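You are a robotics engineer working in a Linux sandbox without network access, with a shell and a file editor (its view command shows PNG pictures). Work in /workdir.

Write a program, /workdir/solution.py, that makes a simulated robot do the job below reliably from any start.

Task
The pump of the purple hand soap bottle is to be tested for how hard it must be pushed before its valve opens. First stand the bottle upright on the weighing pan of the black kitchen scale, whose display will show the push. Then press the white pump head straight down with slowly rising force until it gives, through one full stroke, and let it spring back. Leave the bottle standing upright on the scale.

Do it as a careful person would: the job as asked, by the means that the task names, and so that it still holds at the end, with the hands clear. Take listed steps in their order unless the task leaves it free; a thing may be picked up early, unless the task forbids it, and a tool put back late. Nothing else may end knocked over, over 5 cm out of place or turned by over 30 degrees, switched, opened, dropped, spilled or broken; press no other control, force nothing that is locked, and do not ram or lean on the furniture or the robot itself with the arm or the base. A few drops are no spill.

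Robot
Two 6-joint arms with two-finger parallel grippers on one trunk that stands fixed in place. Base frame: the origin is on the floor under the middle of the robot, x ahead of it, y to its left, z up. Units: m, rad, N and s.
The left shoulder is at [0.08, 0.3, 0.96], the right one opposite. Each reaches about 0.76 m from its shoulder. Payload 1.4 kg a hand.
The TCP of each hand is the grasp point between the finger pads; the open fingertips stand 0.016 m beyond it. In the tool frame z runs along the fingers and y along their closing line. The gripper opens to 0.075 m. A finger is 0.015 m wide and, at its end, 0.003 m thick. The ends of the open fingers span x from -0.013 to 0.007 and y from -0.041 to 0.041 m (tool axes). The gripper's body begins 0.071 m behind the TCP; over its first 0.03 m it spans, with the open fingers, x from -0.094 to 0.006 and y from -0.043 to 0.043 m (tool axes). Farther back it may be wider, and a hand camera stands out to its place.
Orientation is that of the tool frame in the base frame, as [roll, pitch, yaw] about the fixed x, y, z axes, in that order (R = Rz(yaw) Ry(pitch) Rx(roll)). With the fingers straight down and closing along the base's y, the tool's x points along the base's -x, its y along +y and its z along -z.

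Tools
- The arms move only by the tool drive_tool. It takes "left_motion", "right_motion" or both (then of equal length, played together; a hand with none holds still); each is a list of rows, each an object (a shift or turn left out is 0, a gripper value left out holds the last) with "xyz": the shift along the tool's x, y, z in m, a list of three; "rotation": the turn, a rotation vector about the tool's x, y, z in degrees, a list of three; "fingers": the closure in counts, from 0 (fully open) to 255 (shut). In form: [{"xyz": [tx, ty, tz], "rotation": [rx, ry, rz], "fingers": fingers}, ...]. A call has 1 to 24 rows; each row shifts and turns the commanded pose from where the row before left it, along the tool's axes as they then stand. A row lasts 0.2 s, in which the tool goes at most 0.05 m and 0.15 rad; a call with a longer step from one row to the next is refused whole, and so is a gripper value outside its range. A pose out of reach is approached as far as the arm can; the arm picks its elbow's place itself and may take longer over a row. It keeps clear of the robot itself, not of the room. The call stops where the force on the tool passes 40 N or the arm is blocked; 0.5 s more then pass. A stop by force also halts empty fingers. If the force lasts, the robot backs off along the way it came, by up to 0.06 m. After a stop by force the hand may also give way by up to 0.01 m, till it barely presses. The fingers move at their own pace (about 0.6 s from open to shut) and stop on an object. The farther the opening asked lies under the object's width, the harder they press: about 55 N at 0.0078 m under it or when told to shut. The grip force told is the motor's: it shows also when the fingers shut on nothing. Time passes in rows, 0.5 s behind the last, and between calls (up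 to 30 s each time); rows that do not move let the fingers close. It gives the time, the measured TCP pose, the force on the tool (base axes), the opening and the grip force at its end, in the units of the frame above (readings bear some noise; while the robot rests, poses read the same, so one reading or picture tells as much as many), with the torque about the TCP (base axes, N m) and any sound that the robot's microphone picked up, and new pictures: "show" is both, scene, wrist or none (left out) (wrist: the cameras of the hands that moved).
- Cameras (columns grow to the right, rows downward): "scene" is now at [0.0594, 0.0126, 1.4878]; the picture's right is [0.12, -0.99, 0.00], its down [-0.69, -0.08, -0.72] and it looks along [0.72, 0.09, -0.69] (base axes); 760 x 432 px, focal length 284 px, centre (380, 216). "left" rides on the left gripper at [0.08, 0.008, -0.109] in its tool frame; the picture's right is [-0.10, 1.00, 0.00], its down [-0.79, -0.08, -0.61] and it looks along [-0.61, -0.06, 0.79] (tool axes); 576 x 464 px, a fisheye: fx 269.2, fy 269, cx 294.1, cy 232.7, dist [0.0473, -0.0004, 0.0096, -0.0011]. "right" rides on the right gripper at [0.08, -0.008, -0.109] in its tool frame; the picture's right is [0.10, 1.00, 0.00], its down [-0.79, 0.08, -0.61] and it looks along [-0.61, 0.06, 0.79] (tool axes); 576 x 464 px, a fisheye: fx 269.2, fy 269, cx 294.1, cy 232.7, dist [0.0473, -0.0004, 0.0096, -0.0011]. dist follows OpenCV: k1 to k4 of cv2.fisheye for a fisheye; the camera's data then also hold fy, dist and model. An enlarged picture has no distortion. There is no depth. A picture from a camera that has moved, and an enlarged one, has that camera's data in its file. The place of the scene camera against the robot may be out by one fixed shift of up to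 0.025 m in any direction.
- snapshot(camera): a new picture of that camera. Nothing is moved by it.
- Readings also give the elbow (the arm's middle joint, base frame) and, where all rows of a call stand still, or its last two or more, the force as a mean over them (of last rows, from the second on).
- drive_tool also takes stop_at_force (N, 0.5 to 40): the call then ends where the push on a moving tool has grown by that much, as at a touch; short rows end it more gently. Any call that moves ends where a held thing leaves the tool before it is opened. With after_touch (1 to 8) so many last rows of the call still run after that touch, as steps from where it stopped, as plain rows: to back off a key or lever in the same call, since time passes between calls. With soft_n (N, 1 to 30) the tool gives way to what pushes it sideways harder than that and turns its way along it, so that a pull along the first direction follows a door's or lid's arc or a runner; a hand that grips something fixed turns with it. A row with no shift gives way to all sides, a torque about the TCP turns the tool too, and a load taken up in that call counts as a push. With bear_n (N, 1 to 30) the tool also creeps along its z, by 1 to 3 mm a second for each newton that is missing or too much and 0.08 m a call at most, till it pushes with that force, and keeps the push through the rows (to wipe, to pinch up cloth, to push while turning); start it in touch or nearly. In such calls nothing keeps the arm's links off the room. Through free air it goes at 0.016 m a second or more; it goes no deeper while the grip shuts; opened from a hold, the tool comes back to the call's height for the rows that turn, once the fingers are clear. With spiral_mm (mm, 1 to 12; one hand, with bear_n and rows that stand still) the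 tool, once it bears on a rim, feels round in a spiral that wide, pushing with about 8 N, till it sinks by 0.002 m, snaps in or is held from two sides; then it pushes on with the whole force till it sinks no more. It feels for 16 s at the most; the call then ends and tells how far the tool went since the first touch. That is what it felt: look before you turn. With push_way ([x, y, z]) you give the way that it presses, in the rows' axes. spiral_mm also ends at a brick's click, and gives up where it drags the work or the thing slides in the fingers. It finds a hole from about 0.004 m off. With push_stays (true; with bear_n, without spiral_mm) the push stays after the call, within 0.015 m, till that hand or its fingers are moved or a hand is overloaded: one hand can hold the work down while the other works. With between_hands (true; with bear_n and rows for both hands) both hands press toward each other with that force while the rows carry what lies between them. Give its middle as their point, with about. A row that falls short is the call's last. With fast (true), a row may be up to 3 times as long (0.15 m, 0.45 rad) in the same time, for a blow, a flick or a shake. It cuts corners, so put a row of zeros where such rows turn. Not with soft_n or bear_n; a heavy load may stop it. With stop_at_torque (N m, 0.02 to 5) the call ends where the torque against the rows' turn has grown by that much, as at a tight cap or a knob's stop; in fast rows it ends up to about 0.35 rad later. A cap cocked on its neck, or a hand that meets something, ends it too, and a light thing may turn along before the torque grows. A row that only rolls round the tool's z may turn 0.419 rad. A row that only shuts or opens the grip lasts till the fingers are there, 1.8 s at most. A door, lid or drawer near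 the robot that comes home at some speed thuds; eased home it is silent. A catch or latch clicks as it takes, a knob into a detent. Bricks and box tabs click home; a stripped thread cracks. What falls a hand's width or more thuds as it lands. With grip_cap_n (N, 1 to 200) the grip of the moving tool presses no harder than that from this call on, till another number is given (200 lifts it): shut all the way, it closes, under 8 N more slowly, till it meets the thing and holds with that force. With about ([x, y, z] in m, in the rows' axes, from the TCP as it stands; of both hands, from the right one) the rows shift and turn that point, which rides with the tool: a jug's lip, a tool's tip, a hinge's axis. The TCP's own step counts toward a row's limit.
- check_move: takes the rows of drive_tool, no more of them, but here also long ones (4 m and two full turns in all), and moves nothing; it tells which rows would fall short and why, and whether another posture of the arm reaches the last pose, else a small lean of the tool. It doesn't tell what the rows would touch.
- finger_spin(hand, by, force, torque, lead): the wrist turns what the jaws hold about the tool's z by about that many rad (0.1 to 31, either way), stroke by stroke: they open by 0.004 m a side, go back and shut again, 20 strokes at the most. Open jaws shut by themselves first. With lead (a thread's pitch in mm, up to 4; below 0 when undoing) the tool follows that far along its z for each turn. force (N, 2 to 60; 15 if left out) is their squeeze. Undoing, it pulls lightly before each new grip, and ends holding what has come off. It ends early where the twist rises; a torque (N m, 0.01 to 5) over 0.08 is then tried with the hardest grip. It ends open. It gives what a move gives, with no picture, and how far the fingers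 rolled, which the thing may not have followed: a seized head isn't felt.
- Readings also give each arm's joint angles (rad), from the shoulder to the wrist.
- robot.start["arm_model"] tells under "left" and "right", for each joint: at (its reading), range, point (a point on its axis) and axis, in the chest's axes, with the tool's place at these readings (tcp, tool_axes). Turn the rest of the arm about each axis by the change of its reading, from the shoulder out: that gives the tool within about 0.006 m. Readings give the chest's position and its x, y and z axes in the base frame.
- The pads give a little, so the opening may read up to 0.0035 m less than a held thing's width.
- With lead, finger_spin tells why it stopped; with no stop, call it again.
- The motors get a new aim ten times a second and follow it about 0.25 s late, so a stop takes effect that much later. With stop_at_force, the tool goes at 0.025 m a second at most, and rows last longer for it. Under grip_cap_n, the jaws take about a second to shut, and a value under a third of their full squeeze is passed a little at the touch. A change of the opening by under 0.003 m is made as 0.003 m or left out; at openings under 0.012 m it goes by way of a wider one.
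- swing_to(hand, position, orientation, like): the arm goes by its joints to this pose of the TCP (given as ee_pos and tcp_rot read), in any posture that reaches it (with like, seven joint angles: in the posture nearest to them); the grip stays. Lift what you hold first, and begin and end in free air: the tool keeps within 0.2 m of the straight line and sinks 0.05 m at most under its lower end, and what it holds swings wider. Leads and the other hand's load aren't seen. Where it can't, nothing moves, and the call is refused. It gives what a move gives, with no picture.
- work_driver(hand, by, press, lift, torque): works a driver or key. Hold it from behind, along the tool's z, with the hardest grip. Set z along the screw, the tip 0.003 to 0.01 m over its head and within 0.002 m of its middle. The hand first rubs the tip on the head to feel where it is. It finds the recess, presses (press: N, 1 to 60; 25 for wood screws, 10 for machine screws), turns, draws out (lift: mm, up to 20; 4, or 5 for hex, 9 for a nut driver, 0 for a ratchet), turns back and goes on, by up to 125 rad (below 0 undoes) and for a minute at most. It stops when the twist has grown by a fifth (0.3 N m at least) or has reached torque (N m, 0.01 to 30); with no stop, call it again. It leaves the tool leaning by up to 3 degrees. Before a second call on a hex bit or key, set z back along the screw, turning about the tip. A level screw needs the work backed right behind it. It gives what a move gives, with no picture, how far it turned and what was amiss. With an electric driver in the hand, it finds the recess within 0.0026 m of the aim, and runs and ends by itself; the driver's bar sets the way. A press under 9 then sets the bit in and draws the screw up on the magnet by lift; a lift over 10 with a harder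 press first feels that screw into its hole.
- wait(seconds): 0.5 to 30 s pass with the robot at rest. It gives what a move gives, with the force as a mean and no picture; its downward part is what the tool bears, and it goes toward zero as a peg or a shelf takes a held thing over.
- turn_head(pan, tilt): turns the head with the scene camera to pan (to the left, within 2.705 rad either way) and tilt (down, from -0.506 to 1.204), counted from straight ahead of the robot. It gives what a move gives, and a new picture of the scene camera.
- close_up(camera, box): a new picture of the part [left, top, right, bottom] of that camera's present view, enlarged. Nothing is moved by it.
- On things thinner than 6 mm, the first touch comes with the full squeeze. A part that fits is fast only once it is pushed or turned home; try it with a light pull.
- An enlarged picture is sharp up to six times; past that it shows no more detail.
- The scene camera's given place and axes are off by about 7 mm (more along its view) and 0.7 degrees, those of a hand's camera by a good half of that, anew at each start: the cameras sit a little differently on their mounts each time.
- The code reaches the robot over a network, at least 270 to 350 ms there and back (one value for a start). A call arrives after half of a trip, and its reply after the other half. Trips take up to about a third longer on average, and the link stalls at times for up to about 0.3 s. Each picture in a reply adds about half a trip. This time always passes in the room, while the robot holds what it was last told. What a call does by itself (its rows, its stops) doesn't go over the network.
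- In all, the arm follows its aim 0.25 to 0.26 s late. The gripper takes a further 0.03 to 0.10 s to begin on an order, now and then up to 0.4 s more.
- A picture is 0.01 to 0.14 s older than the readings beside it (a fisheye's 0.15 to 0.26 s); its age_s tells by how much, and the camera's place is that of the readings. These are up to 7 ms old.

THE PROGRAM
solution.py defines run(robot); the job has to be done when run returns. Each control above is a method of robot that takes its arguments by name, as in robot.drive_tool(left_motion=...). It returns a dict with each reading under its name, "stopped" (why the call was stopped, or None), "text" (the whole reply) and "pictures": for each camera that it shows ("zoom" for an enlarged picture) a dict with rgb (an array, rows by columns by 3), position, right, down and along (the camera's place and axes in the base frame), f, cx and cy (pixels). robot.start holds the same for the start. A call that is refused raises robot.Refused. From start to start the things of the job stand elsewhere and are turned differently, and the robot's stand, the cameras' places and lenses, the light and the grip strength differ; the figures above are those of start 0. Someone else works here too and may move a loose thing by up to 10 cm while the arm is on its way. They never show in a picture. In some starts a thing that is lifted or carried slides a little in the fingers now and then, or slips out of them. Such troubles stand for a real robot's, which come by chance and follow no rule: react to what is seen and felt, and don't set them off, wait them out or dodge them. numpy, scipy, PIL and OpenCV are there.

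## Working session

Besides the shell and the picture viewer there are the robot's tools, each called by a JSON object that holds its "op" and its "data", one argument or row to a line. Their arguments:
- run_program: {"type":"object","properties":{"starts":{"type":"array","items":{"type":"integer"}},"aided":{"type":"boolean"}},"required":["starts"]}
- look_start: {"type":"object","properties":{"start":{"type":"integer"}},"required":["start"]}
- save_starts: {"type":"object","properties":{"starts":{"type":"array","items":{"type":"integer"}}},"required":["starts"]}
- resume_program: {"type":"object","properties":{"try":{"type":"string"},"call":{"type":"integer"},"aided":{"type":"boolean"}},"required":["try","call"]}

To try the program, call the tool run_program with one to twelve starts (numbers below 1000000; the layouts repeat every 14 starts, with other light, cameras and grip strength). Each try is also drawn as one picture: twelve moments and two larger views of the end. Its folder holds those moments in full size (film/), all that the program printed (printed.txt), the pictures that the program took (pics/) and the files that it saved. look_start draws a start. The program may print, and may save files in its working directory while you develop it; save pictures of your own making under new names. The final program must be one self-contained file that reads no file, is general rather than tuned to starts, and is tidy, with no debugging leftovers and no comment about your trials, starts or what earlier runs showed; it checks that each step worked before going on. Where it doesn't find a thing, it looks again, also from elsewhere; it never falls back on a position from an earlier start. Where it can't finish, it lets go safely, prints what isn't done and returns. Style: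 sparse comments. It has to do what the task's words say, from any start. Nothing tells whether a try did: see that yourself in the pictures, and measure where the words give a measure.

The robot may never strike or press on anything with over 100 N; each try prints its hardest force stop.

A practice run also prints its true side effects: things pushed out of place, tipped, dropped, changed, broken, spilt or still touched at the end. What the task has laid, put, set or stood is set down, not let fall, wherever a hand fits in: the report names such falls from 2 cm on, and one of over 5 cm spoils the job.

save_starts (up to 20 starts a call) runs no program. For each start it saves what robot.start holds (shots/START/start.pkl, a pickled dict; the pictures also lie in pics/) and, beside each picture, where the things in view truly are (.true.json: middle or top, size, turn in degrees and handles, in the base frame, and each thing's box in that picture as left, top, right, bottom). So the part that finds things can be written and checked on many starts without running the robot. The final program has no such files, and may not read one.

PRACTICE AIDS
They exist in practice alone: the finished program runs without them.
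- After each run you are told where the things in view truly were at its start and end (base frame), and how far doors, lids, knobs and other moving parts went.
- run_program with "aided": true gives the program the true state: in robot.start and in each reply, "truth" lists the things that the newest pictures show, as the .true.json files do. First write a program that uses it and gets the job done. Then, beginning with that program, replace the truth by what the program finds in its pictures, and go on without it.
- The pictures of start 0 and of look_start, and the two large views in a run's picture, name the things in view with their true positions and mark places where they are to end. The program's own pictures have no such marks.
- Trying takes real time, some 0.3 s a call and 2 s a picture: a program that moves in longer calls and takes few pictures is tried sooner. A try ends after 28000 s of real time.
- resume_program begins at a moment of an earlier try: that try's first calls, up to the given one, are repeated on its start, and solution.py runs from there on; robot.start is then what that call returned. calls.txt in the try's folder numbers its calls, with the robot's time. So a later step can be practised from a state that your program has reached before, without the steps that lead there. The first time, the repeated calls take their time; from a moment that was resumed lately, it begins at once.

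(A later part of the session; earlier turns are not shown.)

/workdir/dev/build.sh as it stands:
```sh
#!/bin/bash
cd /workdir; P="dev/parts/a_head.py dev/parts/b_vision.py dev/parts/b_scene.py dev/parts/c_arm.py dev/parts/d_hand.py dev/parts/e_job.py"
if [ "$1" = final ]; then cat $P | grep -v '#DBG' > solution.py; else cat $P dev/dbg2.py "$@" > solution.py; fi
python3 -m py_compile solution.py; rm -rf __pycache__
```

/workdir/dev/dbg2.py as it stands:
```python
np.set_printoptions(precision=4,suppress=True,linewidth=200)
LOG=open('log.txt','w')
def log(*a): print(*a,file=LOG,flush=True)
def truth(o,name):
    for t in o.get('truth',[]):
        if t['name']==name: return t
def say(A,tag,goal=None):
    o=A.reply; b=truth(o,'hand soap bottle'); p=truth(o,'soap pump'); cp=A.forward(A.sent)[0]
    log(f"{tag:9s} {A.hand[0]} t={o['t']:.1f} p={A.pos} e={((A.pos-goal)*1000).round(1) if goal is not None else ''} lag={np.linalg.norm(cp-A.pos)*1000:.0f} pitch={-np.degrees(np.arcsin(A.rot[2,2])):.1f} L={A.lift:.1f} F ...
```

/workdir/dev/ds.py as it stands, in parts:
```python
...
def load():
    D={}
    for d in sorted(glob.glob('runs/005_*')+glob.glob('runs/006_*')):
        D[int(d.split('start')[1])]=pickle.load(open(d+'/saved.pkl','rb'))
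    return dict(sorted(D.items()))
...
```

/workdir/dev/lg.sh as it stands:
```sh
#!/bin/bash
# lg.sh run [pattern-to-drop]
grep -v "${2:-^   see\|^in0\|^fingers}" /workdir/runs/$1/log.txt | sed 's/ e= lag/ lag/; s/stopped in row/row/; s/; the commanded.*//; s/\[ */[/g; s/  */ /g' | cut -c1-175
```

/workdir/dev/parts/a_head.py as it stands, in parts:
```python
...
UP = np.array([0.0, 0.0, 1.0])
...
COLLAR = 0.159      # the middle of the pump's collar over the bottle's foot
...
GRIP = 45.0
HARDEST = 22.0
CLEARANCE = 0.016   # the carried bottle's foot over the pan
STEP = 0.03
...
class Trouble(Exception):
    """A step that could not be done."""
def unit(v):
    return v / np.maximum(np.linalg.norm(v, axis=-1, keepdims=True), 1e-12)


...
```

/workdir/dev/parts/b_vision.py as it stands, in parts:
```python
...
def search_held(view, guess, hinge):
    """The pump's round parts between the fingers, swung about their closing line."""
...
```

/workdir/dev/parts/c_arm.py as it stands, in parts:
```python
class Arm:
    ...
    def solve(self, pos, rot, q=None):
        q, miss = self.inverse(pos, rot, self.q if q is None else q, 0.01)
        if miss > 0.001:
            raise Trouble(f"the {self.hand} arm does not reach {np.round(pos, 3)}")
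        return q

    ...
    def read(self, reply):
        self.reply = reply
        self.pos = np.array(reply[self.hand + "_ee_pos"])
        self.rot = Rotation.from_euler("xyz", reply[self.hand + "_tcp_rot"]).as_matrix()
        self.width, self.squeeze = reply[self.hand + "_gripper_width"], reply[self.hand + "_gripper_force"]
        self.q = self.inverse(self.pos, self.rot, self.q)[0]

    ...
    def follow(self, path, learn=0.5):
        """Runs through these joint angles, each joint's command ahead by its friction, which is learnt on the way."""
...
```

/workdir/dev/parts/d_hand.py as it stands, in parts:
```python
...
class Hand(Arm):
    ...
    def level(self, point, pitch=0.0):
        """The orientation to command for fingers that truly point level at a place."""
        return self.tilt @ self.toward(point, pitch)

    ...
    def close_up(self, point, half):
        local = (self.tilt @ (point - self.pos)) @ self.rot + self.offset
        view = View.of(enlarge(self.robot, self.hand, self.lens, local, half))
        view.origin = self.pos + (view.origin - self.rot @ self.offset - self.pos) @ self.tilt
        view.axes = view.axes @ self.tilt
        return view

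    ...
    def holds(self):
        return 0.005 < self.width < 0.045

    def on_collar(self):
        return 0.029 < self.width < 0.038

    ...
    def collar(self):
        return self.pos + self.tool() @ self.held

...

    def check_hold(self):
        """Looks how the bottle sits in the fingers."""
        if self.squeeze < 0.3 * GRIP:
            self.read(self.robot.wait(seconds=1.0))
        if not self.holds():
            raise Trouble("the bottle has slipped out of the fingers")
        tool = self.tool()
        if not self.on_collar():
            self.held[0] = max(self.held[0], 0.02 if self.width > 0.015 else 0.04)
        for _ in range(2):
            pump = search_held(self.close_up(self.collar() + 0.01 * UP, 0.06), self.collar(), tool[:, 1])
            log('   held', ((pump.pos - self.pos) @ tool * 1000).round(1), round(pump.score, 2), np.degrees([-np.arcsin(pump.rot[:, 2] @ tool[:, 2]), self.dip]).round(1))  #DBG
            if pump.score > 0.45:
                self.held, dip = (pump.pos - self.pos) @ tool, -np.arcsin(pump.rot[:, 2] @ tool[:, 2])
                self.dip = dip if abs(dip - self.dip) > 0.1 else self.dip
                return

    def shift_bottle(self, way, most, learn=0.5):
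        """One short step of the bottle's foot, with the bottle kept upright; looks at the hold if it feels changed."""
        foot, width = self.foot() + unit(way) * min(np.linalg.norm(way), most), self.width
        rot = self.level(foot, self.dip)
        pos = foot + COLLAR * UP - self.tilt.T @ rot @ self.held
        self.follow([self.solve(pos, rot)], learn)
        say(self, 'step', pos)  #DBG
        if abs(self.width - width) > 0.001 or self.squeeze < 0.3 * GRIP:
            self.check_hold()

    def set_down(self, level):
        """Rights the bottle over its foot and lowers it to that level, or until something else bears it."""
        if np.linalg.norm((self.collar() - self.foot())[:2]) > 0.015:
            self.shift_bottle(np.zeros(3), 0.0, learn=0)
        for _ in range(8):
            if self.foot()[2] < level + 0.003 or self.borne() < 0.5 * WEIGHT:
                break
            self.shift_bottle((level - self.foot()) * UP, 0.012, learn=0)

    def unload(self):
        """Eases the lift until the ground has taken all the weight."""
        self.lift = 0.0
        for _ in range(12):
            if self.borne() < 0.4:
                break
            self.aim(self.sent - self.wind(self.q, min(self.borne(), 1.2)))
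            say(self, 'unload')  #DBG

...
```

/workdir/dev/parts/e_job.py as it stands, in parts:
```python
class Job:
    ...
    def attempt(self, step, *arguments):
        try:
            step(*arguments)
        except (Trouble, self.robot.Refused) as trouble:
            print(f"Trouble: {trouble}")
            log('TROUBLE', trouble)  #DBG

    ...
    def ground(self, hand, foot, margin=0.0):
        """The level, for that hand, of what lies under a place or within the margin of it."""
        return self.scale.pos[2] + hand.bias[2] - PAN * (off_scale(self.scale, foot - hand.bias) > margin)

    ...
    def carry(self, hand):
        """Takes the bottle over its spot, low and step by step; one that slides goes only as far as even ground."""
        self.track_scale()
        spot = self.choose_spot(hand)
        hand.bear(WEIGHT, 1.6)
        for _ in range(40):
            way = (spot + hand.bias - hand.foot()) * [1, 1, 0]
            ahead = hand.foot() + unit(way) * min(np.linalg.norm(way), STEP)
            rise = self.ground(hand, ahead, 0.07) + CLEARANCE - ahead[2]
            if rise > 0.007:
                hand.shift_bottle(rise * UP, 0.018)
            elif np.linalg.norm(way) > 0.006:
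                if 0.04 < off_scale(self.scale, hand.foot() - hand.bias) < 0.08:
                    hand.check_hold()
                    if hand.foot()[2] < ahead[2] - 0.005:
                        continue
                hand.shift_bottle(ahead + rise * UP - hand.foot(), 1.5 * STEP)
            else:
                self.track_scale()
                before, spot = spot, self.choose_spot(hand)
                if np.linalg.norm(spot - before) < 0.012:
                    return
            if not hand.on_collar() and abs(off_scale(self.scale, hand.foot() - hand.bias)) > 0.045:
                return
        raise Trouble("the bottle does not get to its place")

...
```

```bash
cd /workdir; dev/lg.sh 036_start21 "^   see\|^in0\|^fingers\|^   stroke\|^scale\|^bottle"| cut -c1-160
```

```text
near r t=24.9 p=[0.5121 -0.171 1.0818] lag=3 pitch=-0.5 L=0.0 Fz=-0.2 w=0.0751 | ([0.699, -0.13, 0.997], -90.0, 0) -0.0 
track [0.1 0.3 -0. ] 0.91
grip r t=41.1 p=[0.7094 -0.1244 1.0703] e=[1.3 2.6 -1.8] lag=6 pitch=0.1 L=0.0 Fz=0.0 w=0.0328 | ([0.699, -0.13, 0.997], -90.0, 0) -0.0 
 held [-0.5 0.1 -3. ] 0.67 [-3.4 -0. ]
bias [0.0036 -0.0081 -0.0086] [3.2 1. 0. ]
track [0.1 -0.4 0. ] 0.93
step r t=47.0 p=[0.7113 -0.124 1.084 ] e=[0.7 0.1 -2.3] lag=78 pitch=0.1 L=4.6 Fz=-7.2 w=0.0328 | ([0.7, -0.129, 1.007], -89.0, 1) -0.0 
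step r t=48.1 p=[0.6834 -0.1087 1.0833] e=[-0.2 3. -3. ] lag=71 pitch=0.3 L=4.6 Fz=-2.9 w=0.0328 | ([0.672, -0.113, 1.006], -87.0, 1) -0.0 
step r t=49.3 p=[0.6541 -0.0951 1.0847] e=[-0.7 2.8 -1.6] lag=69 pitch=0.2 L=4.6 Fz=-3.4 w=0.0328 | ([0.643, -0.1, 1.008], -85.0, 1) -0.0 
step r t=50.4 p=[0.6248 -0.0847 1.0858] e=[-0. 0.9 -0.5] lag=67 pitch=-0.4 L=4.6 Fz=-4.2 w=0.0328 | ([0.614, -0.089, 1.009], -83.0, 0) -0.0 
track [0. 0.4 -0. ] 0.91
step r t=52.0 p=[0.6243 -0.0852 1.0771] e=[-0.7 -0.6 3.3] lag=47 pitch=-0.6 L=4.6 Fz=-2.8 w=0.0328 | ([0.614, -0.089, 1.002], -82.0, 0) -0.0 
step r t=53.1 p=[0.6251 -0.086 1.0735] e=[-0.1 -0.9 3.2] lag=47 pitch=-0.4 L=4.6 Fz=-2.4 w=0.0328 | ([0.614, -0.09, 0.998], -83.0, 0) -0.0 
step r t=54.1 p=[0.6244 -0.0857 1.0725] e=[-1.1 0.3 2.2] lag=48 pitch=-0.6 L=4.6 Fz=-2.0 w=0.0328 | ([0.613, -0.089, 0.997], -82.0, 0) -0.0 
unload r t=55.1 p=[0.6241 -0.0849 1.0718] lag=34 pitch=-0.5 L=0.0 Fz=-1.2 w=0.0328 | ([0.613, -0.089, 0.997], -82.0, 0) -0.0 
unload r t=56.2 p=[0.6243 -0.0854 1.071 ] lag=19 pitch=-0.4 L=0.0 Fz=0.6 w=0.0328 | ([0.613, -0.089, 0.997], -82.0, 0) -0.0 
unload r t=57.2 p=[0.6243 -0.085 1.0704] lag=4 pitch=-0.4 L=0.0 Fz=1.9 w=0.0328 | ([0.613, -0.089, 0.997], -82.0, 0) -0.0 
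open r t=58.9 p=[0.6246 -0.085 1.0721] lag=2 pitch=-0.7 L=0.0 Fz=1.1 w=0.0745 | ([0.614, -0.089, 0.997], -82.0, 0) -0.0 
near l t=76.2 p=[0.45 0.0349 1.077 ] lag=4 pitch=0.3 L=0.0 Fz=-0.5 w=0.0751 | ([0.614, -0.089, 0.997], -82.0, 0) -0.0 
track [0.2 0.7 0. ] 0.71
grip l t=94.7 p=[0.6249 -0.0943 1.0763] e=[1.5 -0.9 -1.6] lag=7 pitch=-0.8 L=0.0 Fz=-0.8 w=0.0328 | ([0.614, -0.089, 0.997], -82.0, 0) -0.0 
 held [0.1 -1.5 -3.6] 0.65 [-2.6 -0. ]
bias [0.0054 -0.0193 -0.003 ] [1. -1.7 -0. ]
track [141.8 -146.8 0. ] 0.33
step l t=100.5 p=[0.6257 -0.0997 1.116 ] e=[0.8 -3.4 23.7] lag=54 pitch=-5.1 L=4.6 Fz=-3.1 w=0.0345 | ([0.614, -0.092, 0.997], -82.0, 0) -0.0 
TROUBLE the left arm was stopped: stopped (left hand): the held thing left the tool
open l t=104.7 p=[0.623 -0.0967 1.1481] lag=1 pitch=-9.2 L=0.0 Fz=-0.2 w=0.0748 | ([0.613, -0.093, 0.997], -70.0, 0) -0.0 
TROUBLE the bottle has slipped out of the fingers
near l t=122.9 p=[0.4591 0.0204 1.0728] lag=5 pitch=-0.4 L=0.0 Fz=2.1 w=0.0748 | ([0.613, -0.093, 0.997], -70.0, 0) -0.0 
track [0.2 0.6 0. ] 0.69
grip l t=139.9 p=[0.6227 -0.1006 1.0762] e=[2. -0.9 -2.1] lag=6 pitch=-0.8 L=0.0 Fz=0.6 w=0.0328 | ([0.613, -0.093, 0.997], -70.0, 0) -0.0 
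 held [-0.2 -0.5 -3.7] 0.68 [-2.4 -0. ]
bias [0.0027 -0.0203 -0.0029] [1.1 -1.7 -0.1]
track [137.8 -154.6 0. ] 0.29
step l t=145.8 p=[0.6236 -0.1014 1.0853] e=[0.1 0.4 -6.9] lag=64 pitch=-0.2 L=4.6 Fz=-7.0 w=0.0328 | ([0.613, -0.093, 1.004], -70.0, 1) -0.0 
step l t=146.8 p=[0.6389 -0.0736 1.0824] e=[2. -0.1 -9.8] lag=80 pitch=-0.2 L=4.6 Fz=-4.2 w=0.0328 | ([0.627, -0.068, 1.0], -68.0, 1) -0.0 
step l t=147.9 p=[0.6376 -0.073 1.0952] e=[0.8 0.2 -5.3] lag=84 pitch=-0.3 L=4.6 Fz=-7.5 w=0.0328 | ([0.626, -0.066, 1.013], -67.0, 1) -0.0 
step l t=148.9 p=[0.636 -0.0733 1.1079] e=[0.1 -0.7 -2.3] lag=83 pitch=-0.8 L=4.6 Fz=-8.2 w=0.0328 | ([0.625, -0.067, 1.025], -67.0, 1) -0.0 
 held [0.7 0. -4.3] 0.66 [-3. -0.]
step l t=151.2 p=[0.65 -0.0475 1.1101] e=[-0.5 0.1 -1. ] lag=73 pitch=-0.7 L=4.6 Fz=-4.6 w=0.0328 | ([0.639, -0.042, 1.028], -65.0, 1) -0.0 
 held [1.2 1.1 -3.8] 0.66 [-2.9 -0. ]
step l t=153.5 p=[0.6643 -0.0203 1.1114] e=[0.7 0.7 -0.2] lag=77 pitch=-0.9 L=4.6 Fz=-3.9 w=0.0328 | ([0.653, -0.015, 1.03], -63.0, 0) -0.0 
step l t=154.5 p=[0.6786 0.0065 1.1153] e=[0. 0.7 3.7] lag=64 pitch=-1.9 L=4.6 Fz=-4.7 w=0.0328 | ([0.668, 0.01, 1.034], -60.0, 1) -0.0 
step l t=155.6 p=[0.6947 0.0337 1.1141] e=[-0.5 0.8 2.5] lag=60 pitch=-1.4 L=4.6 Fz=-6.8 w=0.0328 | ([0.684, 0.038, 1.034], -57.0, 0) -0.0 
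step l t=156.6 p=[0.7096 0.0607 1.1127] e=[-0.2 0.3 1.1] lag=60 pitch=-1.2 L=4.6 Fz=-9.0 w=0.0328 | ([0.699, 0.065, 1.033], -55.0, 0) -0.0 
step l t=157.6 p=[0.7226 0.0843 1.1103] e=[-0.9 -1.5 -1.3] lag=62 pitch=-1.1 L=4.6 Fz=-4.5 w=0.0328 | ([0.712, 0.089, 1.031], -52.0, 0) -0.0 
track [0.3 -0.2 0. ] 0.7
step l t=159.2 p=[0.7217 0.0871 1.0981] e=[-0.4 2.5 -0.2] lag=77 pitch=-0.9 L=4.6 Fz=-2.9 w=0.0328 | ([0.71, 0.089, 1.017], -52.0, 0) -0.0 
unload l t=160.3 p=[0.7214 0.0863 1.0951] lag=62 pitch=-0.6 L=0.0 Fz=-5.7 w=0.0328 | ([0.71, 0.09, 1.015], -52.0, 1) -0.0 
unload l t=161.3 p=[0.7216 0.0871 1.0948] lag=45 pitch=-0.5 L=0.0 Fz=-3.5 w=0.0328 | ([0.71, 0.09, 1.015], -52.0, 1) -0.0 
unload l t=162.4 p=[0.7216 0.087 1.094 ] lag=28 pitch=-0.4 L=0.0 Fz=-3.0 w=0.0328 | ([0.71, 0.09, 1.015], -52.0, 1) -0.0 
unload l t=163.4 p=[0.7214 0.087 1.0938] lag=11 pitch=-0.3 L=0.0 Fz=-0.8 w=0.0328 | ([0.71, 0.09, 1.015], -52.0, 1) -0.0 
unload l t=164.4 p=[0.7214 0.0869 1.093 ] lag=2 pitch=-0.2 L=0.0 Fz=0.4 w=0.0328 | ([0.71, 0.09, 1.015], -52.0, 1) -0.0 
open l t=165.9 p=[0.7213 0.0872 1.0915] lag=3 pitch=0.1 L=0.0 Fz=-1.1 w=0.0748 | ([0.709, 0.089, 1.015], -52.0, 0) -0.0 
near l t=182.7 p=[0.5221 0.1491 1.0883] lag=5 pitch=-0.7 L=0.0 Fz=-2.1 w=0.0748 | ([0.709, 0.089, 1.015], -52.0, 0) -0.0 
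track [0.2 0.5 0. ] 0.69
ov0.02 l t=190.0 p=[0.6115 0.1266 1.1747] lag=4 pitch=3.1 L=0.0 Fz=-2.2 w=0.0 | ([0.709, 0.089, 1.015], -52.0, 0) -0.0 
ov0.02 l t=195.3 p=[0.6607 0.1095 1.1758] lag=10 pitch=4.3 L=0.0 Fz=2.2 w=0.0 | ([0.709, 0.089, 1.015], -52.0, 0) -0.0 
ov0.016 l t=199.2 p=[0.6906 0.0968 1.1747] lag=7 pitch=6.0 L=0.0 Fz=2.1 w=0.0 | ([0.709, 0.089, 1.015], -52.0, 0) -0.0 
ov0.01 l t=201.6 p=[0.7068 0.0894 1.1641] lag=5 pitch=4.4 L=0.0 Fz=-3.5 w=0.0 | ([0.709, 0.089, 1.015], -52.0, 0) -0.0 
ov0.005 l t=207.7 p=[0.7063 0.0873 1.1619] lag=10 pitch=2.7 L=0.0 Fz=-0.9 w=0.0 | ([0.709, 0.089, 1.015], -52.0, 0) -0.0 
poised l t=209.8 p=[0.7064 0.0887 1.1619] lag=9 pitch=1.1 L=0.0 Fz=4.2 w=0.0 | ([0.709, 0.089, 1.015], -52.0, 0) -0.0 
press l t=212.8 p=[0.7053 0.0875 1.1531] lag=5 pitch=2.4 L=-1.5 Fz=3.6 w=0.0 | ([0.709, 0.089, 1.015], -52.0, 0) -0.0 
press l t=216.5 p=[0.7053 0.0881 1.1509] lag=23 pitch=2.7 L=-3.0 Fz=4.5 w=0.0 | ([0.709, 0.089, 1.015], -52.0, 0) 0.0012 
press l t=220.3 p=[0.7051 0.088 1.1483] lag=41 pitch=3.0 L=-4.5 Fz=5.1 w=0.0 | ([0.709, 0.089, 1.015], -52.0, 0) 0.0029 
press l t=224.1 p=[0.7046 0.0872 1.1458] lag=59 pitch=3.7 L=-6.0 Fz=-0.2 w=0.0 | ([0.709, 0.089, 1.015], -52.0, 0) 0.0045 
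press l t=227.8 p=[0.7045 0.0876 1.144 ] lag=78 pitch=4.1 L=-7.5 Fz=1.7 w=0.0 | ([0.709, 0.089, 1.015], -52.0, 0) 0.0057 
press l t=231.6 p=[0.7042 0.0877 1.1415] lag=96 pitch=4.3 L=-9.0 Fz=6.0 w=0.0 | ([0.709, 0.089, 1.015], -52.0, 0) 0.0075 
press l t=235.3 p=[0.7039 0.0878 1.1389] lag=113 pitch=4.9 L=-10.5 Fz=5.7 w=0.0 | ([0.709, 0.089, 1.015], -52.0, 0) 0.0086 
press l t=239.2 p=[0.7041 0.0883 1.1352] lag=129 pitch=5.5 L=-12.0 Fz=8.6 w=0.0 | ([0.709, 0.089, 1.015], -52.0, 0) 0.0111 
press l t=242.9 p=[0.704 0.0878 1.1337] lag=147 pitch=5.6 L=-13.5 Fz=8.0 w=0.0 | ([0.709, 0.089, 1.015], -52.0, 0) 0.0118 
press l t=246.7 p=[0.7038 0.0877 1.1317] lag=164 pitch=5.8 L=-15.0 Fz=9.1 w=0.0 | ([0.709, 0.089, 1.015], -52.0, 0) 0.013 
full l t=251.5 p=[0.7041 0.088 1.1309] lag=188 pitch=6.3 L=-17.0 Fz=12.6 w=0.0 | ([0.709, 0.089, 1.015], -52.0, 0) 0.013 
eased l t=260.9 p=[0.7059 0.0873 1.1555] lag=15 pitch=1.8 L=0.0 Fz=-1.3 w=0.0 | ([0.709, 0.089, 1.015], -52.0, 0) -0.0 
off l t=263.7 p=[0.6672 0.1011 1.1765] lag=8 pitch=1.2 L=0.0 Fz=3.7 w=0.0 | ([0.709, 0.089, 1.015], -52.0, 0) -0.0 
```

```bash
cd /workdir; python3 - <<'EOF'
s=open('dev/parts/d_hand.py').read()
a=s.index('    def check_hold'); b=s.index('    def unload')
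s=s[:a]+'''    def check_hold(self):
        """Looks how the bottle sits in the fingers."""
        if self.squeeze < 0.3 * GRIP:
            self.read(self.robot.wait(seconds=1.0))
        if not self.holds():
            raise Trouble("the bottle has slipped out of the fingers")
        tool = self.tool()
        if not self.on_collar():
            self.held[0] = max(self.held[0], 0.035)
        for _ in range(2):
            pump = search_held(self.close_up(self.collar() + 0.01 * UP, 0.06), self.collar(), tool[:, 1])
            held, dip = (pump.pos - self.pos) @ tool, -np.arcsin(pump.rot[:, 2] @ tool[:, 2])
            log('   held', (held * 1000).round(1), round(pump.score, 2), np.degrees([dip, self.dip]).round(1))  #DBG
            if pump.score > 0.35 and np.all(np.abs(held - [0.027, 0, 0]) < [0.04, 0.006, 0.025]):
                self.held, self.dip = held, dip if abs(dip - self.dip) > 0.1 else self.dip
                return

    def shift_bottle(self, way, most, learn=0.5):
        """One short step of the bottle's foot, with the bottle kept upright; looks at the hold if it feels changed."""
        foot, width = self.foot() + unit(way) * min(np.linalg.norm(way), most), self.width
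        rot = self.level(foot, self.dip)
        pos = foot + COLLAR * UP - self.tilt.T @ rot @ self.held
        self.follow([self.solve(pos, rot)], learn)
        say(self, 'step', pos)  #DBG
        if abs(self.width - width) > 0.001 or self.squeeze < 0.3 * GRIP:
            self.check_hold()

    def set_down(self, level):
        """Rights the bottle over its foot and lowers it to that level, or until it sinks no more."""
        spot = np.r_[self.foot()[:2], level]
        if np.linalg.norm((self.collar() - spot)[:2]) > 0.018:
            self.shift_bottle(spot - self.foot(), 0.0, learn=0)
        before = np.inf
        while level + 0.003 < self.foot()[2] < before - 0.002:
            before = self.foot()[2]
            self.shift_bottle(spot - self.foot(), 0.012, learn=0)

'''+s[b:]
open('dev/parts/d_hand.py','w').write(s)
s=open('dev/parts/e_job.py').read()
s=s.replace("rise = self.ground(hand, ahead, 0.07) + CLEARANCE - ahead[2]","rise = max(self.ground(hand, ahead, 0.07), self.ground(hand, spot + hand.bias)) + CLEARANCE - ahead[2]")
s=s.replace("if rise > 0.007:","if rise > 0.006:")
open('dev/parts/e_job.py','w').write(s)
s=open('dev/parts/a_head.py').read()
s=s.replace("CLEARANCE = 0.016   # the carried bottle's foot over the pan","CLEARANCE = 0.018   # the carried bottle's foot over what lies under it")
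open('dev/parts/a_head.py','w').write(s)
s=open('dev/dbg2.py').read()
s=s.replace("""p and p['now'],o.get('sound',''))""","""p and p['now'],o.get('sound',''),moved(o))""")
s+='''SEEN={}
def moved(o):
    k=truth(o,'kitchen scale pan')
    if k:
        c=np.array(k['centre']); d=np.linalg.norm(c-SEEN.setdefault('k',c))
        if d>0.002: SEEN['k']=c; return f'SCALE MOVED {c}'
    return ''
'''
open('dev/dbg2.py','w').write(s)
EOF
dev/build.sh; cat > dev/sum.sh <<'EOF'
#!/bin/bash
# sum.sh run-prefix : short digest of each try
for d in /workdir/runs/$1*; do echo "== $(basename $d): $(tr '\n' '|' < $d/printed.txt | cut -c1-400)"; grep -h "TROUBLE\|DRIVE STOP\|MOVED" $d/log.txt | cut -c1-200 | head -8; done
EOF
chmod +x dev/sum.sh
```

```text
(no output)
```

{"op": "run_program", "data": {
  "starts": [24,25,26,27,28,29,30],
  "aided": true
}}

```text
start 24: the program crashed; ended at 22 s after 8 calls; force stops 0; side effects: none; picture: runs/037_start24/film.png
truly, at the start (base frame, m): hand soap bottle middle [0.6, 0.052, 0.997], turned -90.0 degrees; kitchen scale pan top [0.618, 0.272, 0.932], turned -90.0 degrees; soap pump middle [0.603, 0.044, 1.121], slid to -0.0 (shut 0.0, open 0.013); kitchen scale tare button middle [0.514, 0.217, 0.933], slid to -0.0 (shut 0.0, open 0.002); disposal switch middle [0.318, -0.42, 0.78], turned to -6.0 degrees (shut -6.0, open 6.0); kitchen scale middle [0.6, 0.272, 0.923], turned -90.0 degrees; soap pump collar middle [0.6, 0.052, 1.009], turned -90.0 degrees
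truly, at the end (base frame, m): hand soap bottle middle [0.6, 0.052, 0.997], turned -90.0 degrees; kitchen scale pan top [0.618, 0.272, 0.932], turned -90.0 degrees; soap pump middle [0.603, 0.044, 1.121], slid to -0.0 (shut 0.0, open 0.013); soap pump collar middle [0.6, 0.052, 1.009], turned -90.0 degrees; kitchen scale middle [0.6, 0.272, 0.923], turned -90.0 degrees; disposal switch middle [0.318, -0.42, 0.78], turned to -6.0 degrees (shut -6.0, open 6.0); spray button middle [0.664, -0.633, 1.156], slid to -0.0 (shut 0.0, open 0.003)
truly, parts that move: soap pump slides from 0 (shut) to 13 (open) mm: -0 at the start, -0 to -0 on the way, -0 at the end; kitchen scale tare button slides from 0 (shut) to 2 (open) mm: -0 at the start, -0 to -0 on the way, -0 at the end; disposal switch turns from -6 (shut) to 6 (open) degrees: -6 at the start, -6 to -6 on the way, -6 at the end; spray button slides from 0 (shut) to 3 (open) mm: -0 at the start, -0 to -0 on the way, -0 at the end
pos} e={((A.pos-goal)*1000).round(1) if goal is not None else ''} lag={np.linalg.norm(cp-A.pos)*1000:.0f} pitch={-np.degrees(np.arcsin(A.rot[2,2])):.1f} L={A.lift:.1f} Fz={o[A.hand+'_contact_force'][2]} w={A.width}",'|',b and (b['centre'],b['yaw'],b['tilt']),p and p['now'],o.get('sound',''),moved(o))
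                                                                                                                                                                                                                                                                                                                                                       ~~~~~^^^
  File "solution.py", line 978, in moved
    c=np.array(k['centre']); d=np.linalg.norm(c-SEEN.setdefault('k',c))
               ~^^^^^^^^^^
KeyError: 'centre'

During handling of the above exception, another exception occurred:

Traceback (most recent call last):
  File "solution.py", line 964, in run
    Job(robot).run()
    ~~~~~~~~~~~~~~^^
  File "solution.py", line 952, in run
    self.attempt(self.next_step)
    ~~~~~~~~~~~~^^^^^^^^^^^^^^^^
  File "solution.py", line 773, in attempt
    step(*arguments)
    ~~~~^^^^^^^^^^^^
  File "solution.py", line 946, in next_step
    self.bring_bottle()
    ~~~~~~~~~~~~~~~~~^^
  File "solution.py", line 881, in bring_bottle
    say(hand, 'open')  #DBG
    ~~~^^^^^^^^^^^^^^
  File "solution.py", line 973, in say
    log(f"{tag:9s} {A.hand[0]} t={o['t']:.1f} p={A.pos} e={((A.pos-goal)*1000).round(1) if goal is not None else ''} lag={np.linalg.norm(cp-A.pos)*1000:.0f} pitch={-np.degrees(np.arcsin(A.rot[2,2])):.1f} L={A.lift:.1f} Fz={o[A.hand+'_contact_force'][2]} w={A.width}",'|',b and (b['centre'],b['yaw'],b['tilt']),p and p['now'],o.get('sound',''),moved(o))
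                                                                                                                                                                                                                                                                                                                                                       ~~~~~^^^
  File "solution.py", line 978, in moved
    c=np.array(k['centre']); d=np.linalg.norm(c-SEEN.setdefault('k',c))
               ~^^^^^^^^^^
KeyError: 'centre'

start 25: the program crashed; ended at 27 s after 10 calls; force stops 0; side effects: none; picture: runs/037_start25/film.png
truly, at the start (base frame, m): hand soap bottle middle [0.542, -0.08, 0.997], turned -90.0 degrees; kitchen scale pan top [0.56, 0.14, 0.932], turned -90.0 degrees; soap pump middle [0.545, -0.088, 1.121], slid to -0.0 (shut 0.0, open 0.013); disposal switch middle [0.368, -0.37, 0.78], turned to -6.0 degrees (shut -6.0, open 6.0); kitchen scale tare button middle [0.456, 0.085, 0.933], slid to -0.0 (shut 0.0, open 0.002); kitchen scale middle [0.542, 0.14, 0.923], turned -90.0 degrees; left base unit door middle [0.384, 0.331, 0.521], turned to 0.0 degrees (shut 0.0, open 108.0); soap pump collar middle [0.542, -0.08, 1.009], turned -90.0 degrees
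truly, at the end (base frame, m): hand soap bottle middle [0.542, -0.08, 0.997], turned -90.0 degrees; kitchen scale pan top [0.56, 0.14, 0.932], turned -90.0 degrees; soap pump middle [0.545, -0.088, 1.121], slid to -0.0 (shut 0.0, open 0.013); soap pump collar middle [0.542, -0.08, 1.009], turned -90.0 degrees; kitchen scale middle [0.542, 0.14, 0.923], turned -90.0 degrees; disposal switch middle [0.368, -0.37, 0.78], turned to -6.0 degrees (shut -6.0, open 6.0)
truly, parts that move: soap pump slides from 0 (shut) to 13 (open) mm: -0 at the start, -0 to -0 on the way, -0 at the end; disposal switch turns from -6 (shut) to 6 (open) degrees: -6 at the start, -6 to -6 on the way, -6 at the end; kitchen scale tare button slides from 0 (shut) to 2 (open) mm: -0 at the start, -0 to -0 on the way, -0 at the end; left base unit door turns from 0 (shut) to 108 (open) degrees: 0 at the start, 0 to 0 on the way, 0 at the end
force'][2]} w={A.width}",'|',b and (b['centre'],b['yaw'],b['tilt']),p and p['now'],o.get('sound',''),moved(o))
                                                                                                                                                                                                                                                                                                                                                       ~~~~~^^^
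  File "solution.py", line 978, in moved
    c=np.array(k['centre']); d=np.linalg.norm(c-SEEN.setdefault('k',c))
               ~^^^^^^^^^^
KeyError: 'centre'

During handling of the above exception, another exception occurred:

Traceback (most recent call last):
  File "solution.py", line 964, in run
    Job(robot).run()
    ~~~~~~~~~~~~~~^^
  File "solution.py", line 952, in run
    self.attempt(self.next_step)
    ~~~~~~~~~~~~^^^^^^^^^^^^^^^^
  File "solution.py", line 773, in attempt
    step(*arguments)
    ~~~~^^^^^^^^^^^^
  File "solution.py", line 946, in next_step
    self.bring_bottle()
    ~~~~~~~~~~~~~~~~~^^
  File "solution.py", line 879, in bring_bottle
    self.attempt(hand.unload)
    ~~~~~~~~~~~~^^^^^^^^^^^^^
  File "solution.py", line 773, in attempt
    step(*arguments)
    ~~~~^^^^^^^^^^^^
  File "solution.py", line 700, in unload
    say(self, 'unload')  #DBG
    ~~~^^^^^^^^^^^^^^^^
  File "solution.py", line 973, in say
    log(f"{tag:9s} {A.hand[0]} t={o['t']:.1f} p={A.pos} e={((A.pos-goal)*1000).round(1) if goal is not None else ''} lag={np.linalg.norm(cp-A.pos)*1000:.0f} pitch={-np.degrees(np.arcsin(A.rot[2,2])):.1f} L={A.lift:.1f} Fz={o[A.hand+'_contact_force'][2]} w={A.width}",'|',b and (b['centre'],b['yaw'],b['tilt']),p and p['now'],o.get('sound',''),moved(o))
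                                                                                                                                                                                                                                                                                                                                                       ~~~~~^^^
  File "solution.py", line 978, in moved
    c=np.array(k['centre']); d=np.linalg.norm(c-SEEN.setdefault('k',c))
               ~^^^^^^^^^^
KeyError: 'centre'

start 26: the program crashed; ended at 21 s after 8 calls; force stops 0; side effects: none; picture: runs/037_start26/film.png
truly, at the start (base frame, m): hand soap bottle middle [0.667, -0.18, 0.997], turned -90.0 degrees; kitchen scale pan top [0.685, 0.04, 0.932], turned -90.0 degrees; soap pump middle [0.67, -0.188, 1.121], slid to -0.0 (shut 0.0, open 0.013); disposal switch middle [0.318, -0.47, 0.78], turned to -6.0 degrees (shut -6.0, open 6.0); kitchen scale tare button middle [0.581, -0.015, 0.933], slid to -0.0 (shut 0.0, open 0.002)
truly, at the end (base frame, m): hand soap bottle middle [0.667, -0.18, 0.997], turned -90.0 degrees; kitchen scale pan top [0.685, 0.04, 0.932], turned -90.0 degrees; soap pump middle [0.67, -0.188, 1.121], slid to -0.0 (shut 0.0, open 0.013); soap pump collar middle [0.667, -0.18, 1.009], turned -90.0 degrees; kitchen scale tare button middle [0.581, -0.015, 0.933], slid to -0.0 (shut 0.0, open 0.002); kitchen scale middle [0.667, 0.04, 0.923], turned -90.0 degrees; disposal switch middle [0.318, -0.47, 0.78], turned to -6.0 degrees (shut -6.0, open 6.0)
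truly, parts that move: soap pump slides from 0 (shut) to 13 (open) mm: -0 at the start, -0 to -0 on the way, -0 at the end; disposal switch turns from -6 (shut) to 6 (open) degrees: -6 at the start, -6 to -6 on the way, -6 at the end; kitchen scale tare button slides from 0 (shut) to 2 (open) mm: -0 at the start, -0 to -0 on the way, -0 at the end; spray button slides from 0 (shut) to 3 (open) mm: -0 at the start, -0 to -0 on the way, -0 at the end
pos} e={((A.pos-goal)*1000).round(1) if goal is not None else ''} lag={np.linalg.norm(cp-A.pos)*1000:.0f} pitch={-np.degrees(np.arcsin(A.rot[2,2])):.1f} L={A.lift:.1f} Fz={o[A.hand+'_contact_force'][2]} w={A.width}",'|',b and (b['centre'],b['yaw'],b['tilt']),p and p['now'],o.get('sound',''),moved(o))
                                                                                                                                                                                                                                                                                                                                                       ~~~~~^^^
  File "solution.py", line 978, in moved
    c=np.array(k['centre']); d=np.linalg.norm(c-SEEN.setdefault('k',c))
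               ~^^^^^^^^^^
KeyError: 'centre'

During handling of the above exception, another exception occurred:

Traceback (most recent call last):
  File "solution.py", line 964, in run
    Job(robot).run()
    ~~~~~~~~~~~~~~^^
  File "solution.py", line 952, in run
    self.attempt(self.next_step)
    ~~~~~~~~~~~~^^^^^^^^^^^^^^^^
  File "solution.py", line 773, in attempt
    step(*arguments)
    ~~~~^^^^^^^^^^^^
  File "solution.py", line 946, in next_step
    self.bring_bottle()
    ~~~~~~~~~~~~~~~~~^^
  File "solution.py", line 881, in bring_bottle
    say(hand, 'open')  #DBG
    ~~~^^^^^^^^^^^^^^
  File "solution.py", line 973, in say
    log(f"{tag:9s} {A.hand[0]} t={o['t']:.1f} p={A.pos} e={((A.pos-goal)*1000).round(1) if goal is not None else ''} lag={np.linalg.norm(cp-A.pos)*1000:.0f} pitch={-np.degrees(np.arcsin(A.rot[2,2])):.1f} L={A.lift:.1f} Fz={o[A.hand+'_contact_force'][2]} w={A.width}",'|',b and (b['centre'],b['yaw'],b['tilt']),p and p['now'],o.get('sound',''),moved(o))
                                                                                                                                                                                                                                                                                                                                                       ~~~~~^^^
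  File "solution.py", line 978, in moved
    c=np.array(k['centre']); d=np.linalg.norm(c-SEEN.setdefault('k',c))
               ~^^^^^^^^^^
KeyError: 'centre'

start 27: the program crashed; ended at 22 s after 8 calls; force stops 0; side effects: none; picture: runs/037_start27/film.png
truly, at the start (base frame, m): hand soap bottle middle [0.667, -0.18, 0.997], turned -90.0 degrees; kitchen scale pan top [0.685, 0.04, 0.932], turned -90.0 degrees; soap pump middle [0.67, -0.188, 1.121], slid to -0.0 (shut 0.0, open 0.013); disposal switch middle [0.318, -0.47, 0.78], turned to -6.0 degrees (shut -6.0, open 6.0); kitchen scale tare button middle [0.581, -0.015, 0.933], slid to -0.0 (shut 0.0, open 0.002)
truly, at the end (base frame, m): hand soap bottle middle [0.667, -0.18, 0.997], turned -90.0 degrees; kitchen scale pan top [0.685, 0.04, 0.932], turned -90.0 degrees; soap pump middle [0.67, -0.188, 1.121], slid to -0.0 (shut 0.0, open 0.013); soap pump collar middle [0.667, -0.18, 1.009], turned -90.0 degrees; kitchen scale tare button middle [0.581, -0.015, 0.933], slid to -0.0 (shut 0.0, open 0.002); kitchen scale middle [0.667, 0.04, 0.923], turned -90.0 degrees; disposal switch middle [0.318, -0.47, 0.78], turned to -6.0 degrees (shut -6.0, open 6.0)
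truly, parts that move: soap pump slides from 0 (shut) to 13 (open) mm: -0 at the start, -0 to -0 on the way, -0 at the end; disposal switch turns from -6 (shut) to 6 (open) degrees: -6 at the start, -6 to -6 on the way, -6 at the end; kitchen scale tare button slides from 0 (shut) to 2 (open) mm: -0 at the start, -0 to -0 on the way, -0 at the end; spray button slides from 0 (shut) to 3 (open) mm: -0 at the start, -0 to -0 on the way, -0 at the end
pos} e={((A.pos-goal)*1000).round(1) if goal is not None else ''} lag={np.linalg.norm(cp-A.pos)*1000:.0f} pitch={-np.degrees(np.arcsin(A.rot[2,2])):.1f} L={A.lift:.1f} Fz={o[A.hand+'_contact_force'][2]} w={A.width}",'|',b and (b['centre'],b['yaw'],b['tilt']),p and p['now'],o.get('sound',''),moved(o))
                                                                                                                                                                                                                                                                                                                                                       ~~~~~^^^
  File "solution.py", line 978, in moved
    c=np.array(k['centre']); d=np.linalg.norm(c-SEEN.setdefault('k',c))
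               ~^^^^^^^^^^
KeyError: 'centre'

During handling of the above exception, another exception occurred:

Traceback (most recent call last):
  File "solution.py", line 964, in run
    Job(robot).run()
    ~~~~~~~~~~~~~~^^
  File "solution.py", line 952, in run
    self.attempt(self.next_step)
    ~~~~~~~~~~~~^^^^^^^^^^^^^^^^
  File "solution.py", line 773, in attempt
    step(*arguments)
    ~~~~^^^^^^^^^^^^
  File "solution.py", line 946, in next_step
    self.bring_bottle()
    ~~~~~~~~~~~~~~~~~^^
  File "solution.py", line 881, in bring_bottle
    say(hand, 'open')  #DBG
    ~~~^^^^^^^^^^^^^^
  File "solution.py", line 973, in say
    log(f"{tag:9s} {A.hand[0]} t={o['t']:.1f} p={A.pos} e={((A.pos-goal)*1000).round(1) if goal is not None else ''} lag={np.linalg.norm(cp-A.pos)*1000:.0f} pitch={-np.degrees(np.arcsin(A.rot[2,2])):.1f} L={A.lift:.1f} Fz={o[A.hand+'_contact_force'][2]} w={A.width}",'|',b and (b['centre'],b['yaw'],b['tilt']),p and p['now'],o.get('sound',''),moved(o))
                                                                                                                                                                                                                                                                                                                                                       ~~~~~^^^
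  File "solution.py", line 978, in moved
    c=np.array(k['centre']); d=np.linalg.norm(c-SEEN.setdefault('k',c))
               ~^^^^^^^^^^
KeyError: 'centre'

start 28: the program crashed; ended at 21 s after 8 calls; force stops 0; side effects: none; picture: runs/037_start28/film.png
truly, at the start (base frame, m): hand soap bottle middle [0.6, -0.145, 0.997], turned -90.0 degrees; kitchen scale pan top [0.618, 0.075, 0.932], turned -90.0 degrees; soap pump middle [0.603, -0.153, 1.121], slid to -0.0 (shut 0.0, open 0.013); disposal switch middle [0.318, -0.32, 0.78], turned to -6.0 degrees (shut -6.0, open 6.0); kitchen scale tare button middle [0.514, 0.02, 0.933], slid to -0.0 (shut 0.0, open 0.002); kitchen scale middle [0.6, 0.075, 0.923], turned -90.0 degrees; spray button middle [0.664, -0.533, 1.156], slid to -0.0 (shut 0.0, open 0.003)
truly, at the end (base frame, m): hand soap bottle middle [0.6, -0.145, 0.997], turned -90.0 degrees; kitchen scale pan top [0.618, 0.075, 0.932], turned -90.0 degrees; soap pump middle [0.603, -0.153, 1.121], slid to -0.0 (shut 0.0, open 0.013); soap pump collar middle [0.6, -0.145, 1.009], turned -90.0 degrees; kitchen scale tare button middle [0.514, 0.02, 0.933], slid to -0.0 (shut 0.0, open 0.002); disposal switch middle [0.318, -0.32, 0.78], turned to -6.0 degrees (shut -6.0, open 6.0); kitchen scale middle [0.6, 0.075, 0.923], turned -90.0 degrees; spray button middle [0.664, -0.533, 1.156], slid to -0.0 (shut 0.0, open 0.003)
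truly, parts that move: soap pump slides from 0 (shut) to 13 (open) mm: -0 at the start, -0 to -0 on the way, -0 at the end; disposal switch turns from -6 (shut) to 6 (open) degrees: -6 at the start, -6 to -6 on the way, -6 at the end; kitchen scale tare button slides from 0 (shut) to 2 (open) mm: -0 at the start, -0 to -0 on the way, -0 at the end; spray button slides from 0 (shut) to 3 (open) mm: -0 at the start, -0 to -0 on the way, -0 at the end; spray head slides from 0 (shut) to 70 (open) mm: -0 at the start, -0 to -0 on the way, -0 at the end
pos} e={((A.pos-goal)*1000).round(1) if goal is not None else ''} lag={np.linalg.norm(cp-A.pos)*1000:.0f} pitch={-np.degrees(np.arcsin(A.rot[2,2])):.1f} L={A.lift:.1f} Fz={o[A.hand+'_contact_force'][2]} w={A.width}",'|',b and (b['centre'],b['yaw'],b['tilt']),p and p['now'],o.get('sound',''),moved(o))
                                                                                                                                                                                                                                                                                                                                                       ~~~~~^^^
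  File "solution.py", line 978, in moved
    c=np.array(k['centre']); d=np.linalg.norm(c-SEEN.setdefault('k',c))
               ~^^^^^^^^^^
KeyError: 'centre'

During handling of the above exception, another exception occurred:

Traceback (most recent call last):
  File "solution.py", line 964, in run
    Job(robot).run()
    ~~~~~~~~~~~~~~^^
  File "solution.py", line 952, in run
    self.attempt(self.next_step)
    ~~~~~~~~~~~~^^^^^^^^^^^^^^^^
  File "solution.py", line 773, in attempt
    step(*arguments)
    ~~~~^^^^^^^^^^^^
  File "solution.py", line 946, in next_step
    self.bring_bottle()
    ~~~~~~~~~~~~~~~~~^^
  File "solution.py", line 881, in bring_bottle
    say(hand, 'open')  #DBG
    ~~~^^^^^^^^^^^^^^
  File "solution.py", line 973, in say
    log(f"{tag:9s} {A.hand[0]} t={o['t']:.1f} p={A.pos} e={((A.pos-goal)*1000).round(1) if goal is not None else ''} lag={np.linalg.norm(cp-A.pos)*1000:.0f} pitch={-np.degrees(np.arcsin(A.rot[2,2])):.1f} L={A.lift:.1f} Fz={o[A.hand+'_contact_force'][2]} w={A.width}",'|',b and (b['centre'],b['yaw'],b['tilt']),p and p['now'],o.get('sound',''),moved(o))
                                                                                                                                                                                                                                                                                                                                                       ~~~~~^^^
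  File "solution.py", line 978, in moved
    c=np.array(k['centre']); d=np.linalg.norm(c-SEEN.setdefault('k',c))
               ~^^^^^^^^^^
KeyError: 'centre'

start 29: the program crashed; ended at 27 s after 10 calls; force stops 0; side effects: none; picture: runs/037_start29/film.png
truly, at the start (base frame, m): hand soap bottle middle [0.712, -0.08, 0.997], turned -90.0 degrees; kitchen scale pan top [0.73, 0.14, 0.932], turned -90.0 degrees; soap pump middle [0.715, -0.088, 1.121], slid to -0.0 (shut 0.0, open 0.013); disposal switch middle [0.368, -0.37, 0.78], turned to -6.0 degrees (shut -6.0, open 6.0); left base unit door middle [0.384, 0.331, 0.521], turned to 0.0 degrees (shut 0.0, open 108.0); kitchen scale tare button middle [0.626, 0.085, 0.933], slid to -0.0 (shut 0.0, open 0.002)
truly, at the end (base frame, m): hand soap bottle middle [0.712, -0.08, 0.997], turned -90.0 degrees; kitchen scale pan top [0.73, 0.14, 0.932], turned -90.0 degrees; soap pump middle [0.715, -0.088, 1.121], slid to -0.0 (shut 0.0, open 0.013); soap pump collar middle [0.712, -0.08, 1.009], turned -90.0 degrees; kitchen scale tare button middle [0.626, 0.085, 0.933], slid to -0.0 (shut 0.0, open 0.002); kitchen scale middle [0.712, 0.14, 0.923], turned -90.0 degrees; disposal switch middle [0.368, -0.37, 0.78], turned to -6.0 degrees (shut -6.0, open 6.0)
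truly, parts that move: soap pump slides from 0 (shut) to 13 (open) mm: -0 at the start, -0 to -0 on the way, -0 at the end; disposal switch turns from -6 (shut) to 6 (open) degrees: -6 at the start, -6 to -6 on the way, -6 at the end; left base unit door turns from 0 (shut) to 108 (open) degrees: 0 at the start, 0 to 0 on the way, 0 at the end; kitchen scale tare button slides from 0 (shut) to 2 (open) mm: -0 at the start, -0 to -0 on the way, -0 at the end
pos} e={((A.pos-goal)*1000).round(1) if goal is not None else ''} lag={np.linalg.norm(cp-A.pos)*1000:.0f} pitch={-np.degrees(np.arcsin(A.rot[2,2])):.1f} L={A.lift:.1f} Fz={o[A.hand+'_contact_force'][2]} w={A.width}",'|',b and (b['centre'],b['yaw'],b['tilt']),p and p['now'],o.get('sound',''),moved(o))
                                                                                                                                                                                                                                                                                                                                                       ~~~~~^^^
  File "solution.py", line 978, in moved
    c=np.array(k['centre']); d=np.linalg.norm(c-SEEN.setdefault('k',c))
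               ~^^^^^^^^^^
KeyError: 'centre'

During handling of the above exception, another exception occurred:

Traceback (most recent call last):
  File "solution.py", line 964, in run
    Job(robot).run()
    ~~~~~~~~~~~~~~^^
  File "solution.py", line 952, in run
    self.attempt(self.next_step)
    ~~~~~~~~~~~~^^^^^^^^^^^^^^^^
  File "solution.py", line 773, in attempt
    step(*arguments)
    ~~~~^^^^^^^^^^^^
  File "solution.py", line 946, in next_step
    self.bring_bottle()
    ~~~~~~~~~~~~~~~~~^^
  File "solution.py", line 881, in bring_bottle
    say(hand, 'open')  #DBG
    ~~~^^^^^^^^^^^^^^
  File "solution.py", line 973, in say
    log(f"{tag:9s} {A.hand[0]} t={o['t']:.1f} p={A.pos} e={((A.pos-goal)*1000).round(1) if goal is not None else ''} lag={np.linalg.norm(cp-A.pos)*1000:.0f} pitch={-np.degrees(np.arcsin(A.rot[2,2])):.1f} L={A.lift:.1f} Fz={o[A.hand+'_contact_force'][2]} w={A.width}",'|',b and (b['centre'],b['yaw'],b['tilt']),p and p['now'],o.get('sound',''),moved(o))
                                                                                                                                                                                                                                                                                                                                                       ~~~~~^^^
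  File "solution.py", line 978, in moved
    c=np.array(k['centre']); d=np.linalg.norm(c-SEEN.setdefault('k',c))
               ~^^^^^^^^^^
KeyError: 'centre'

start 30: the program crashed; ended at 22 s after 8 calls; force stops 0; side effects: none; picture: runs/037_start30/film.png
truly, at the start (base frame, m): hand soap bottle middle [0.43, -0.13, 0.997], turned -90.0 degrees; kitchen scale pan top [0.448, 0.09, 0.932], turned -90.0 degrees; soap pump middle [0.433, -0.138, 1.121], slid to -0.0 (shut 0.0, open 0.013); kitchen scale middle [0.43, 0.09, 0.923], turned -90.0 degrees; disposal switch middle [0.318, -0.42, 0.78], turned to -6.0 degrees (shut -6.0, open 6.0); kitchen scale tare button middle [0.344, 0.035, 0.933], slid to -0.0 (shut 0.0, open 0.002); soap pump collar middle [0.43, -0.13, 1.009], turned -90.0 degrees
truly, at the end (base frame, m): hand soap bottle middle [0.43, -0.13, 0.997], turned -90.0 degrees; kitchen scale pan top [0.448, 0.09, 0.932], turned -90.0 degrees; soap pump middle [0.433, -0.138, 1.121], slid to -0.0 (shut 0.0, open 0.013); soap pump collar middle [0.43, -0.13, 1.009], turned -90.0 degrees; kitchen scale tare button middle [0.344, 0.035, 0.933], slid to -0.0 (shut 0.0, open 0.002); kitchen scale middle [0.43, 0.09, 0.923], turned -90.0 degrees; disposal switch middle [0.318, -0.42, 0.78], turned to -6.0 degrees (shut -6.0, open 6.0)
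truly, parts that move: soap pump slides from 0 (shut) to 13 (open) mm: -0 at the start, -0 to -0 on the way, -0 at the end; disposal switch turns from -6 (shut) to 6 (open) degrees: -6 at the start, -6 to -6 on the way, -6 at the end; kitchen scale tare button slides from 0 (shut) to 2 (open) mm: -0 at the start, -0 to -0 on the way, -0 at the end; spray button slides from 0 (shut) to 3 (open) mm: -0 at the start, -0 to -0 on the way, -0 at the end; spray head slides from 0 (shut) to 70 (open) mm: -0 at the start, -0 to -0 on the way, -0 at the end
pos} e={((A.pos-goal)*1000).round(1) if goal is not None else ''} lag={np.linalg.norm(cp-A.pos)*1000:.0f} pitch={-np.degrees(np.arcsin(A.rot[2,2])):.1f} L={A.lift:.1f} Fz={o[A.hand+'_contact_force'][2]} w={A.width}",'|',b and (b['centre'],b['yaw'],b['tilt']),p and p['now'],o.get('sound',''),moved(o))
                                                                                                                                                                                                                                                                                                                                                       ~~~~~^^^
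  File "solution.py", line 978, in moved
    c=np.array(k['centre']); d=np.linalg.norm(c-SEEN.setdefault('k',c))
               ~^^^^^^^^^^
KeyError: 'centre'

During handling of the above exception, another exception occurred:

Traceback (most recent call last):
  File "solution.py", line 964, in run
    Job(robot).run()
    ~~~~~~~~~~~~~~^^
  File "solution.py", line 952, in run
    self.attempt(self.next_step)
    ~~~~~~~~~~~~^^^^^^^^^^^^^^^^
  File "solution.py", line 773, in attempt
    step(*arguments)
    ~~~~^^^^^^^^^^^^
  File "solution.py", line 946, in next_step
    self.bring_bottle()
    ~~~~~~~~~~~~~~~~~^^
  File "solution.py", line 881, in bring_bottle
    say(hand, 'open')  #DBG
    ~~~^^^^^^^^^^^^^^
  File "solution.py", line 973, in say
    log(f"{tag:9s} {A.hand[0]} t={o['t']:.1f} p={A.pos} e={((A.pos-goal)*1000).round(1) if goal is not None else ''} lag={np.linalg.norm(cp-A.pos)*1000:.0f} pitch={-np.degrees(np.arcsin(A.rot[2,2])):.1f} L={A.lift:.1f} Fz={o[A.hand+'_contact_force'][2]} w={A.width}",'|',b and (b['centre'],b['yaw'],b['tilt']),p and p['now'],o.get('sound',''),moved(o))
                                                                                                                                                                                                                                                                                                                                                       ~~~~~^^^
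  File "solution.py", line 978, in moved
    c=np.array(k['centre']); d=np.linalg.norm(c-SEEN.setdefault('k',c))
               ~^^^^^^^^^^
KeyError: 'centre'
```

```bash
cd /workdir; grep -o '"name": "kitchen scale pan"[^}]*' -r shots/1/pics/*scene*.true.json | head -2; python3 - <<'EOF'
import json,glob
t=json.load(open(glob.glob('shots/1/pics/*scene*.true.json')[0])); t=t if isinstance(t,list) else t.get('things',t)
print([x for x in t if x['name']=='kitchen scale pan'])
s=open('dev/dbg2.py').read()
s=s.replace("c=np.array(k['centre'])","c=np.array(k.get('top') or k.get('centre') or [0,0,0])")
open('dev/dbg2.py','w').write(s)
s=open('dev/parts/e_job.py').read()
s=s.replace('''            self.attempt(hand.unload)
''','''            if hand.lift:
                self.attempt(hand.unload)
''')
open('dev/parts/e_job.py','w').write(s)
EOF
dev/build.sh
```

```text
"name": "kitchen scale pan", "top": [0.73, 0.14, 0.932], "size": [0.146, 0.14], "yaw": -90.0
[{'name': 'kitchen scale pan', 'top': [0.73, 0.14, 0.932], 'size': [0.146, 0.14], 'yaw': -90.0}]
```

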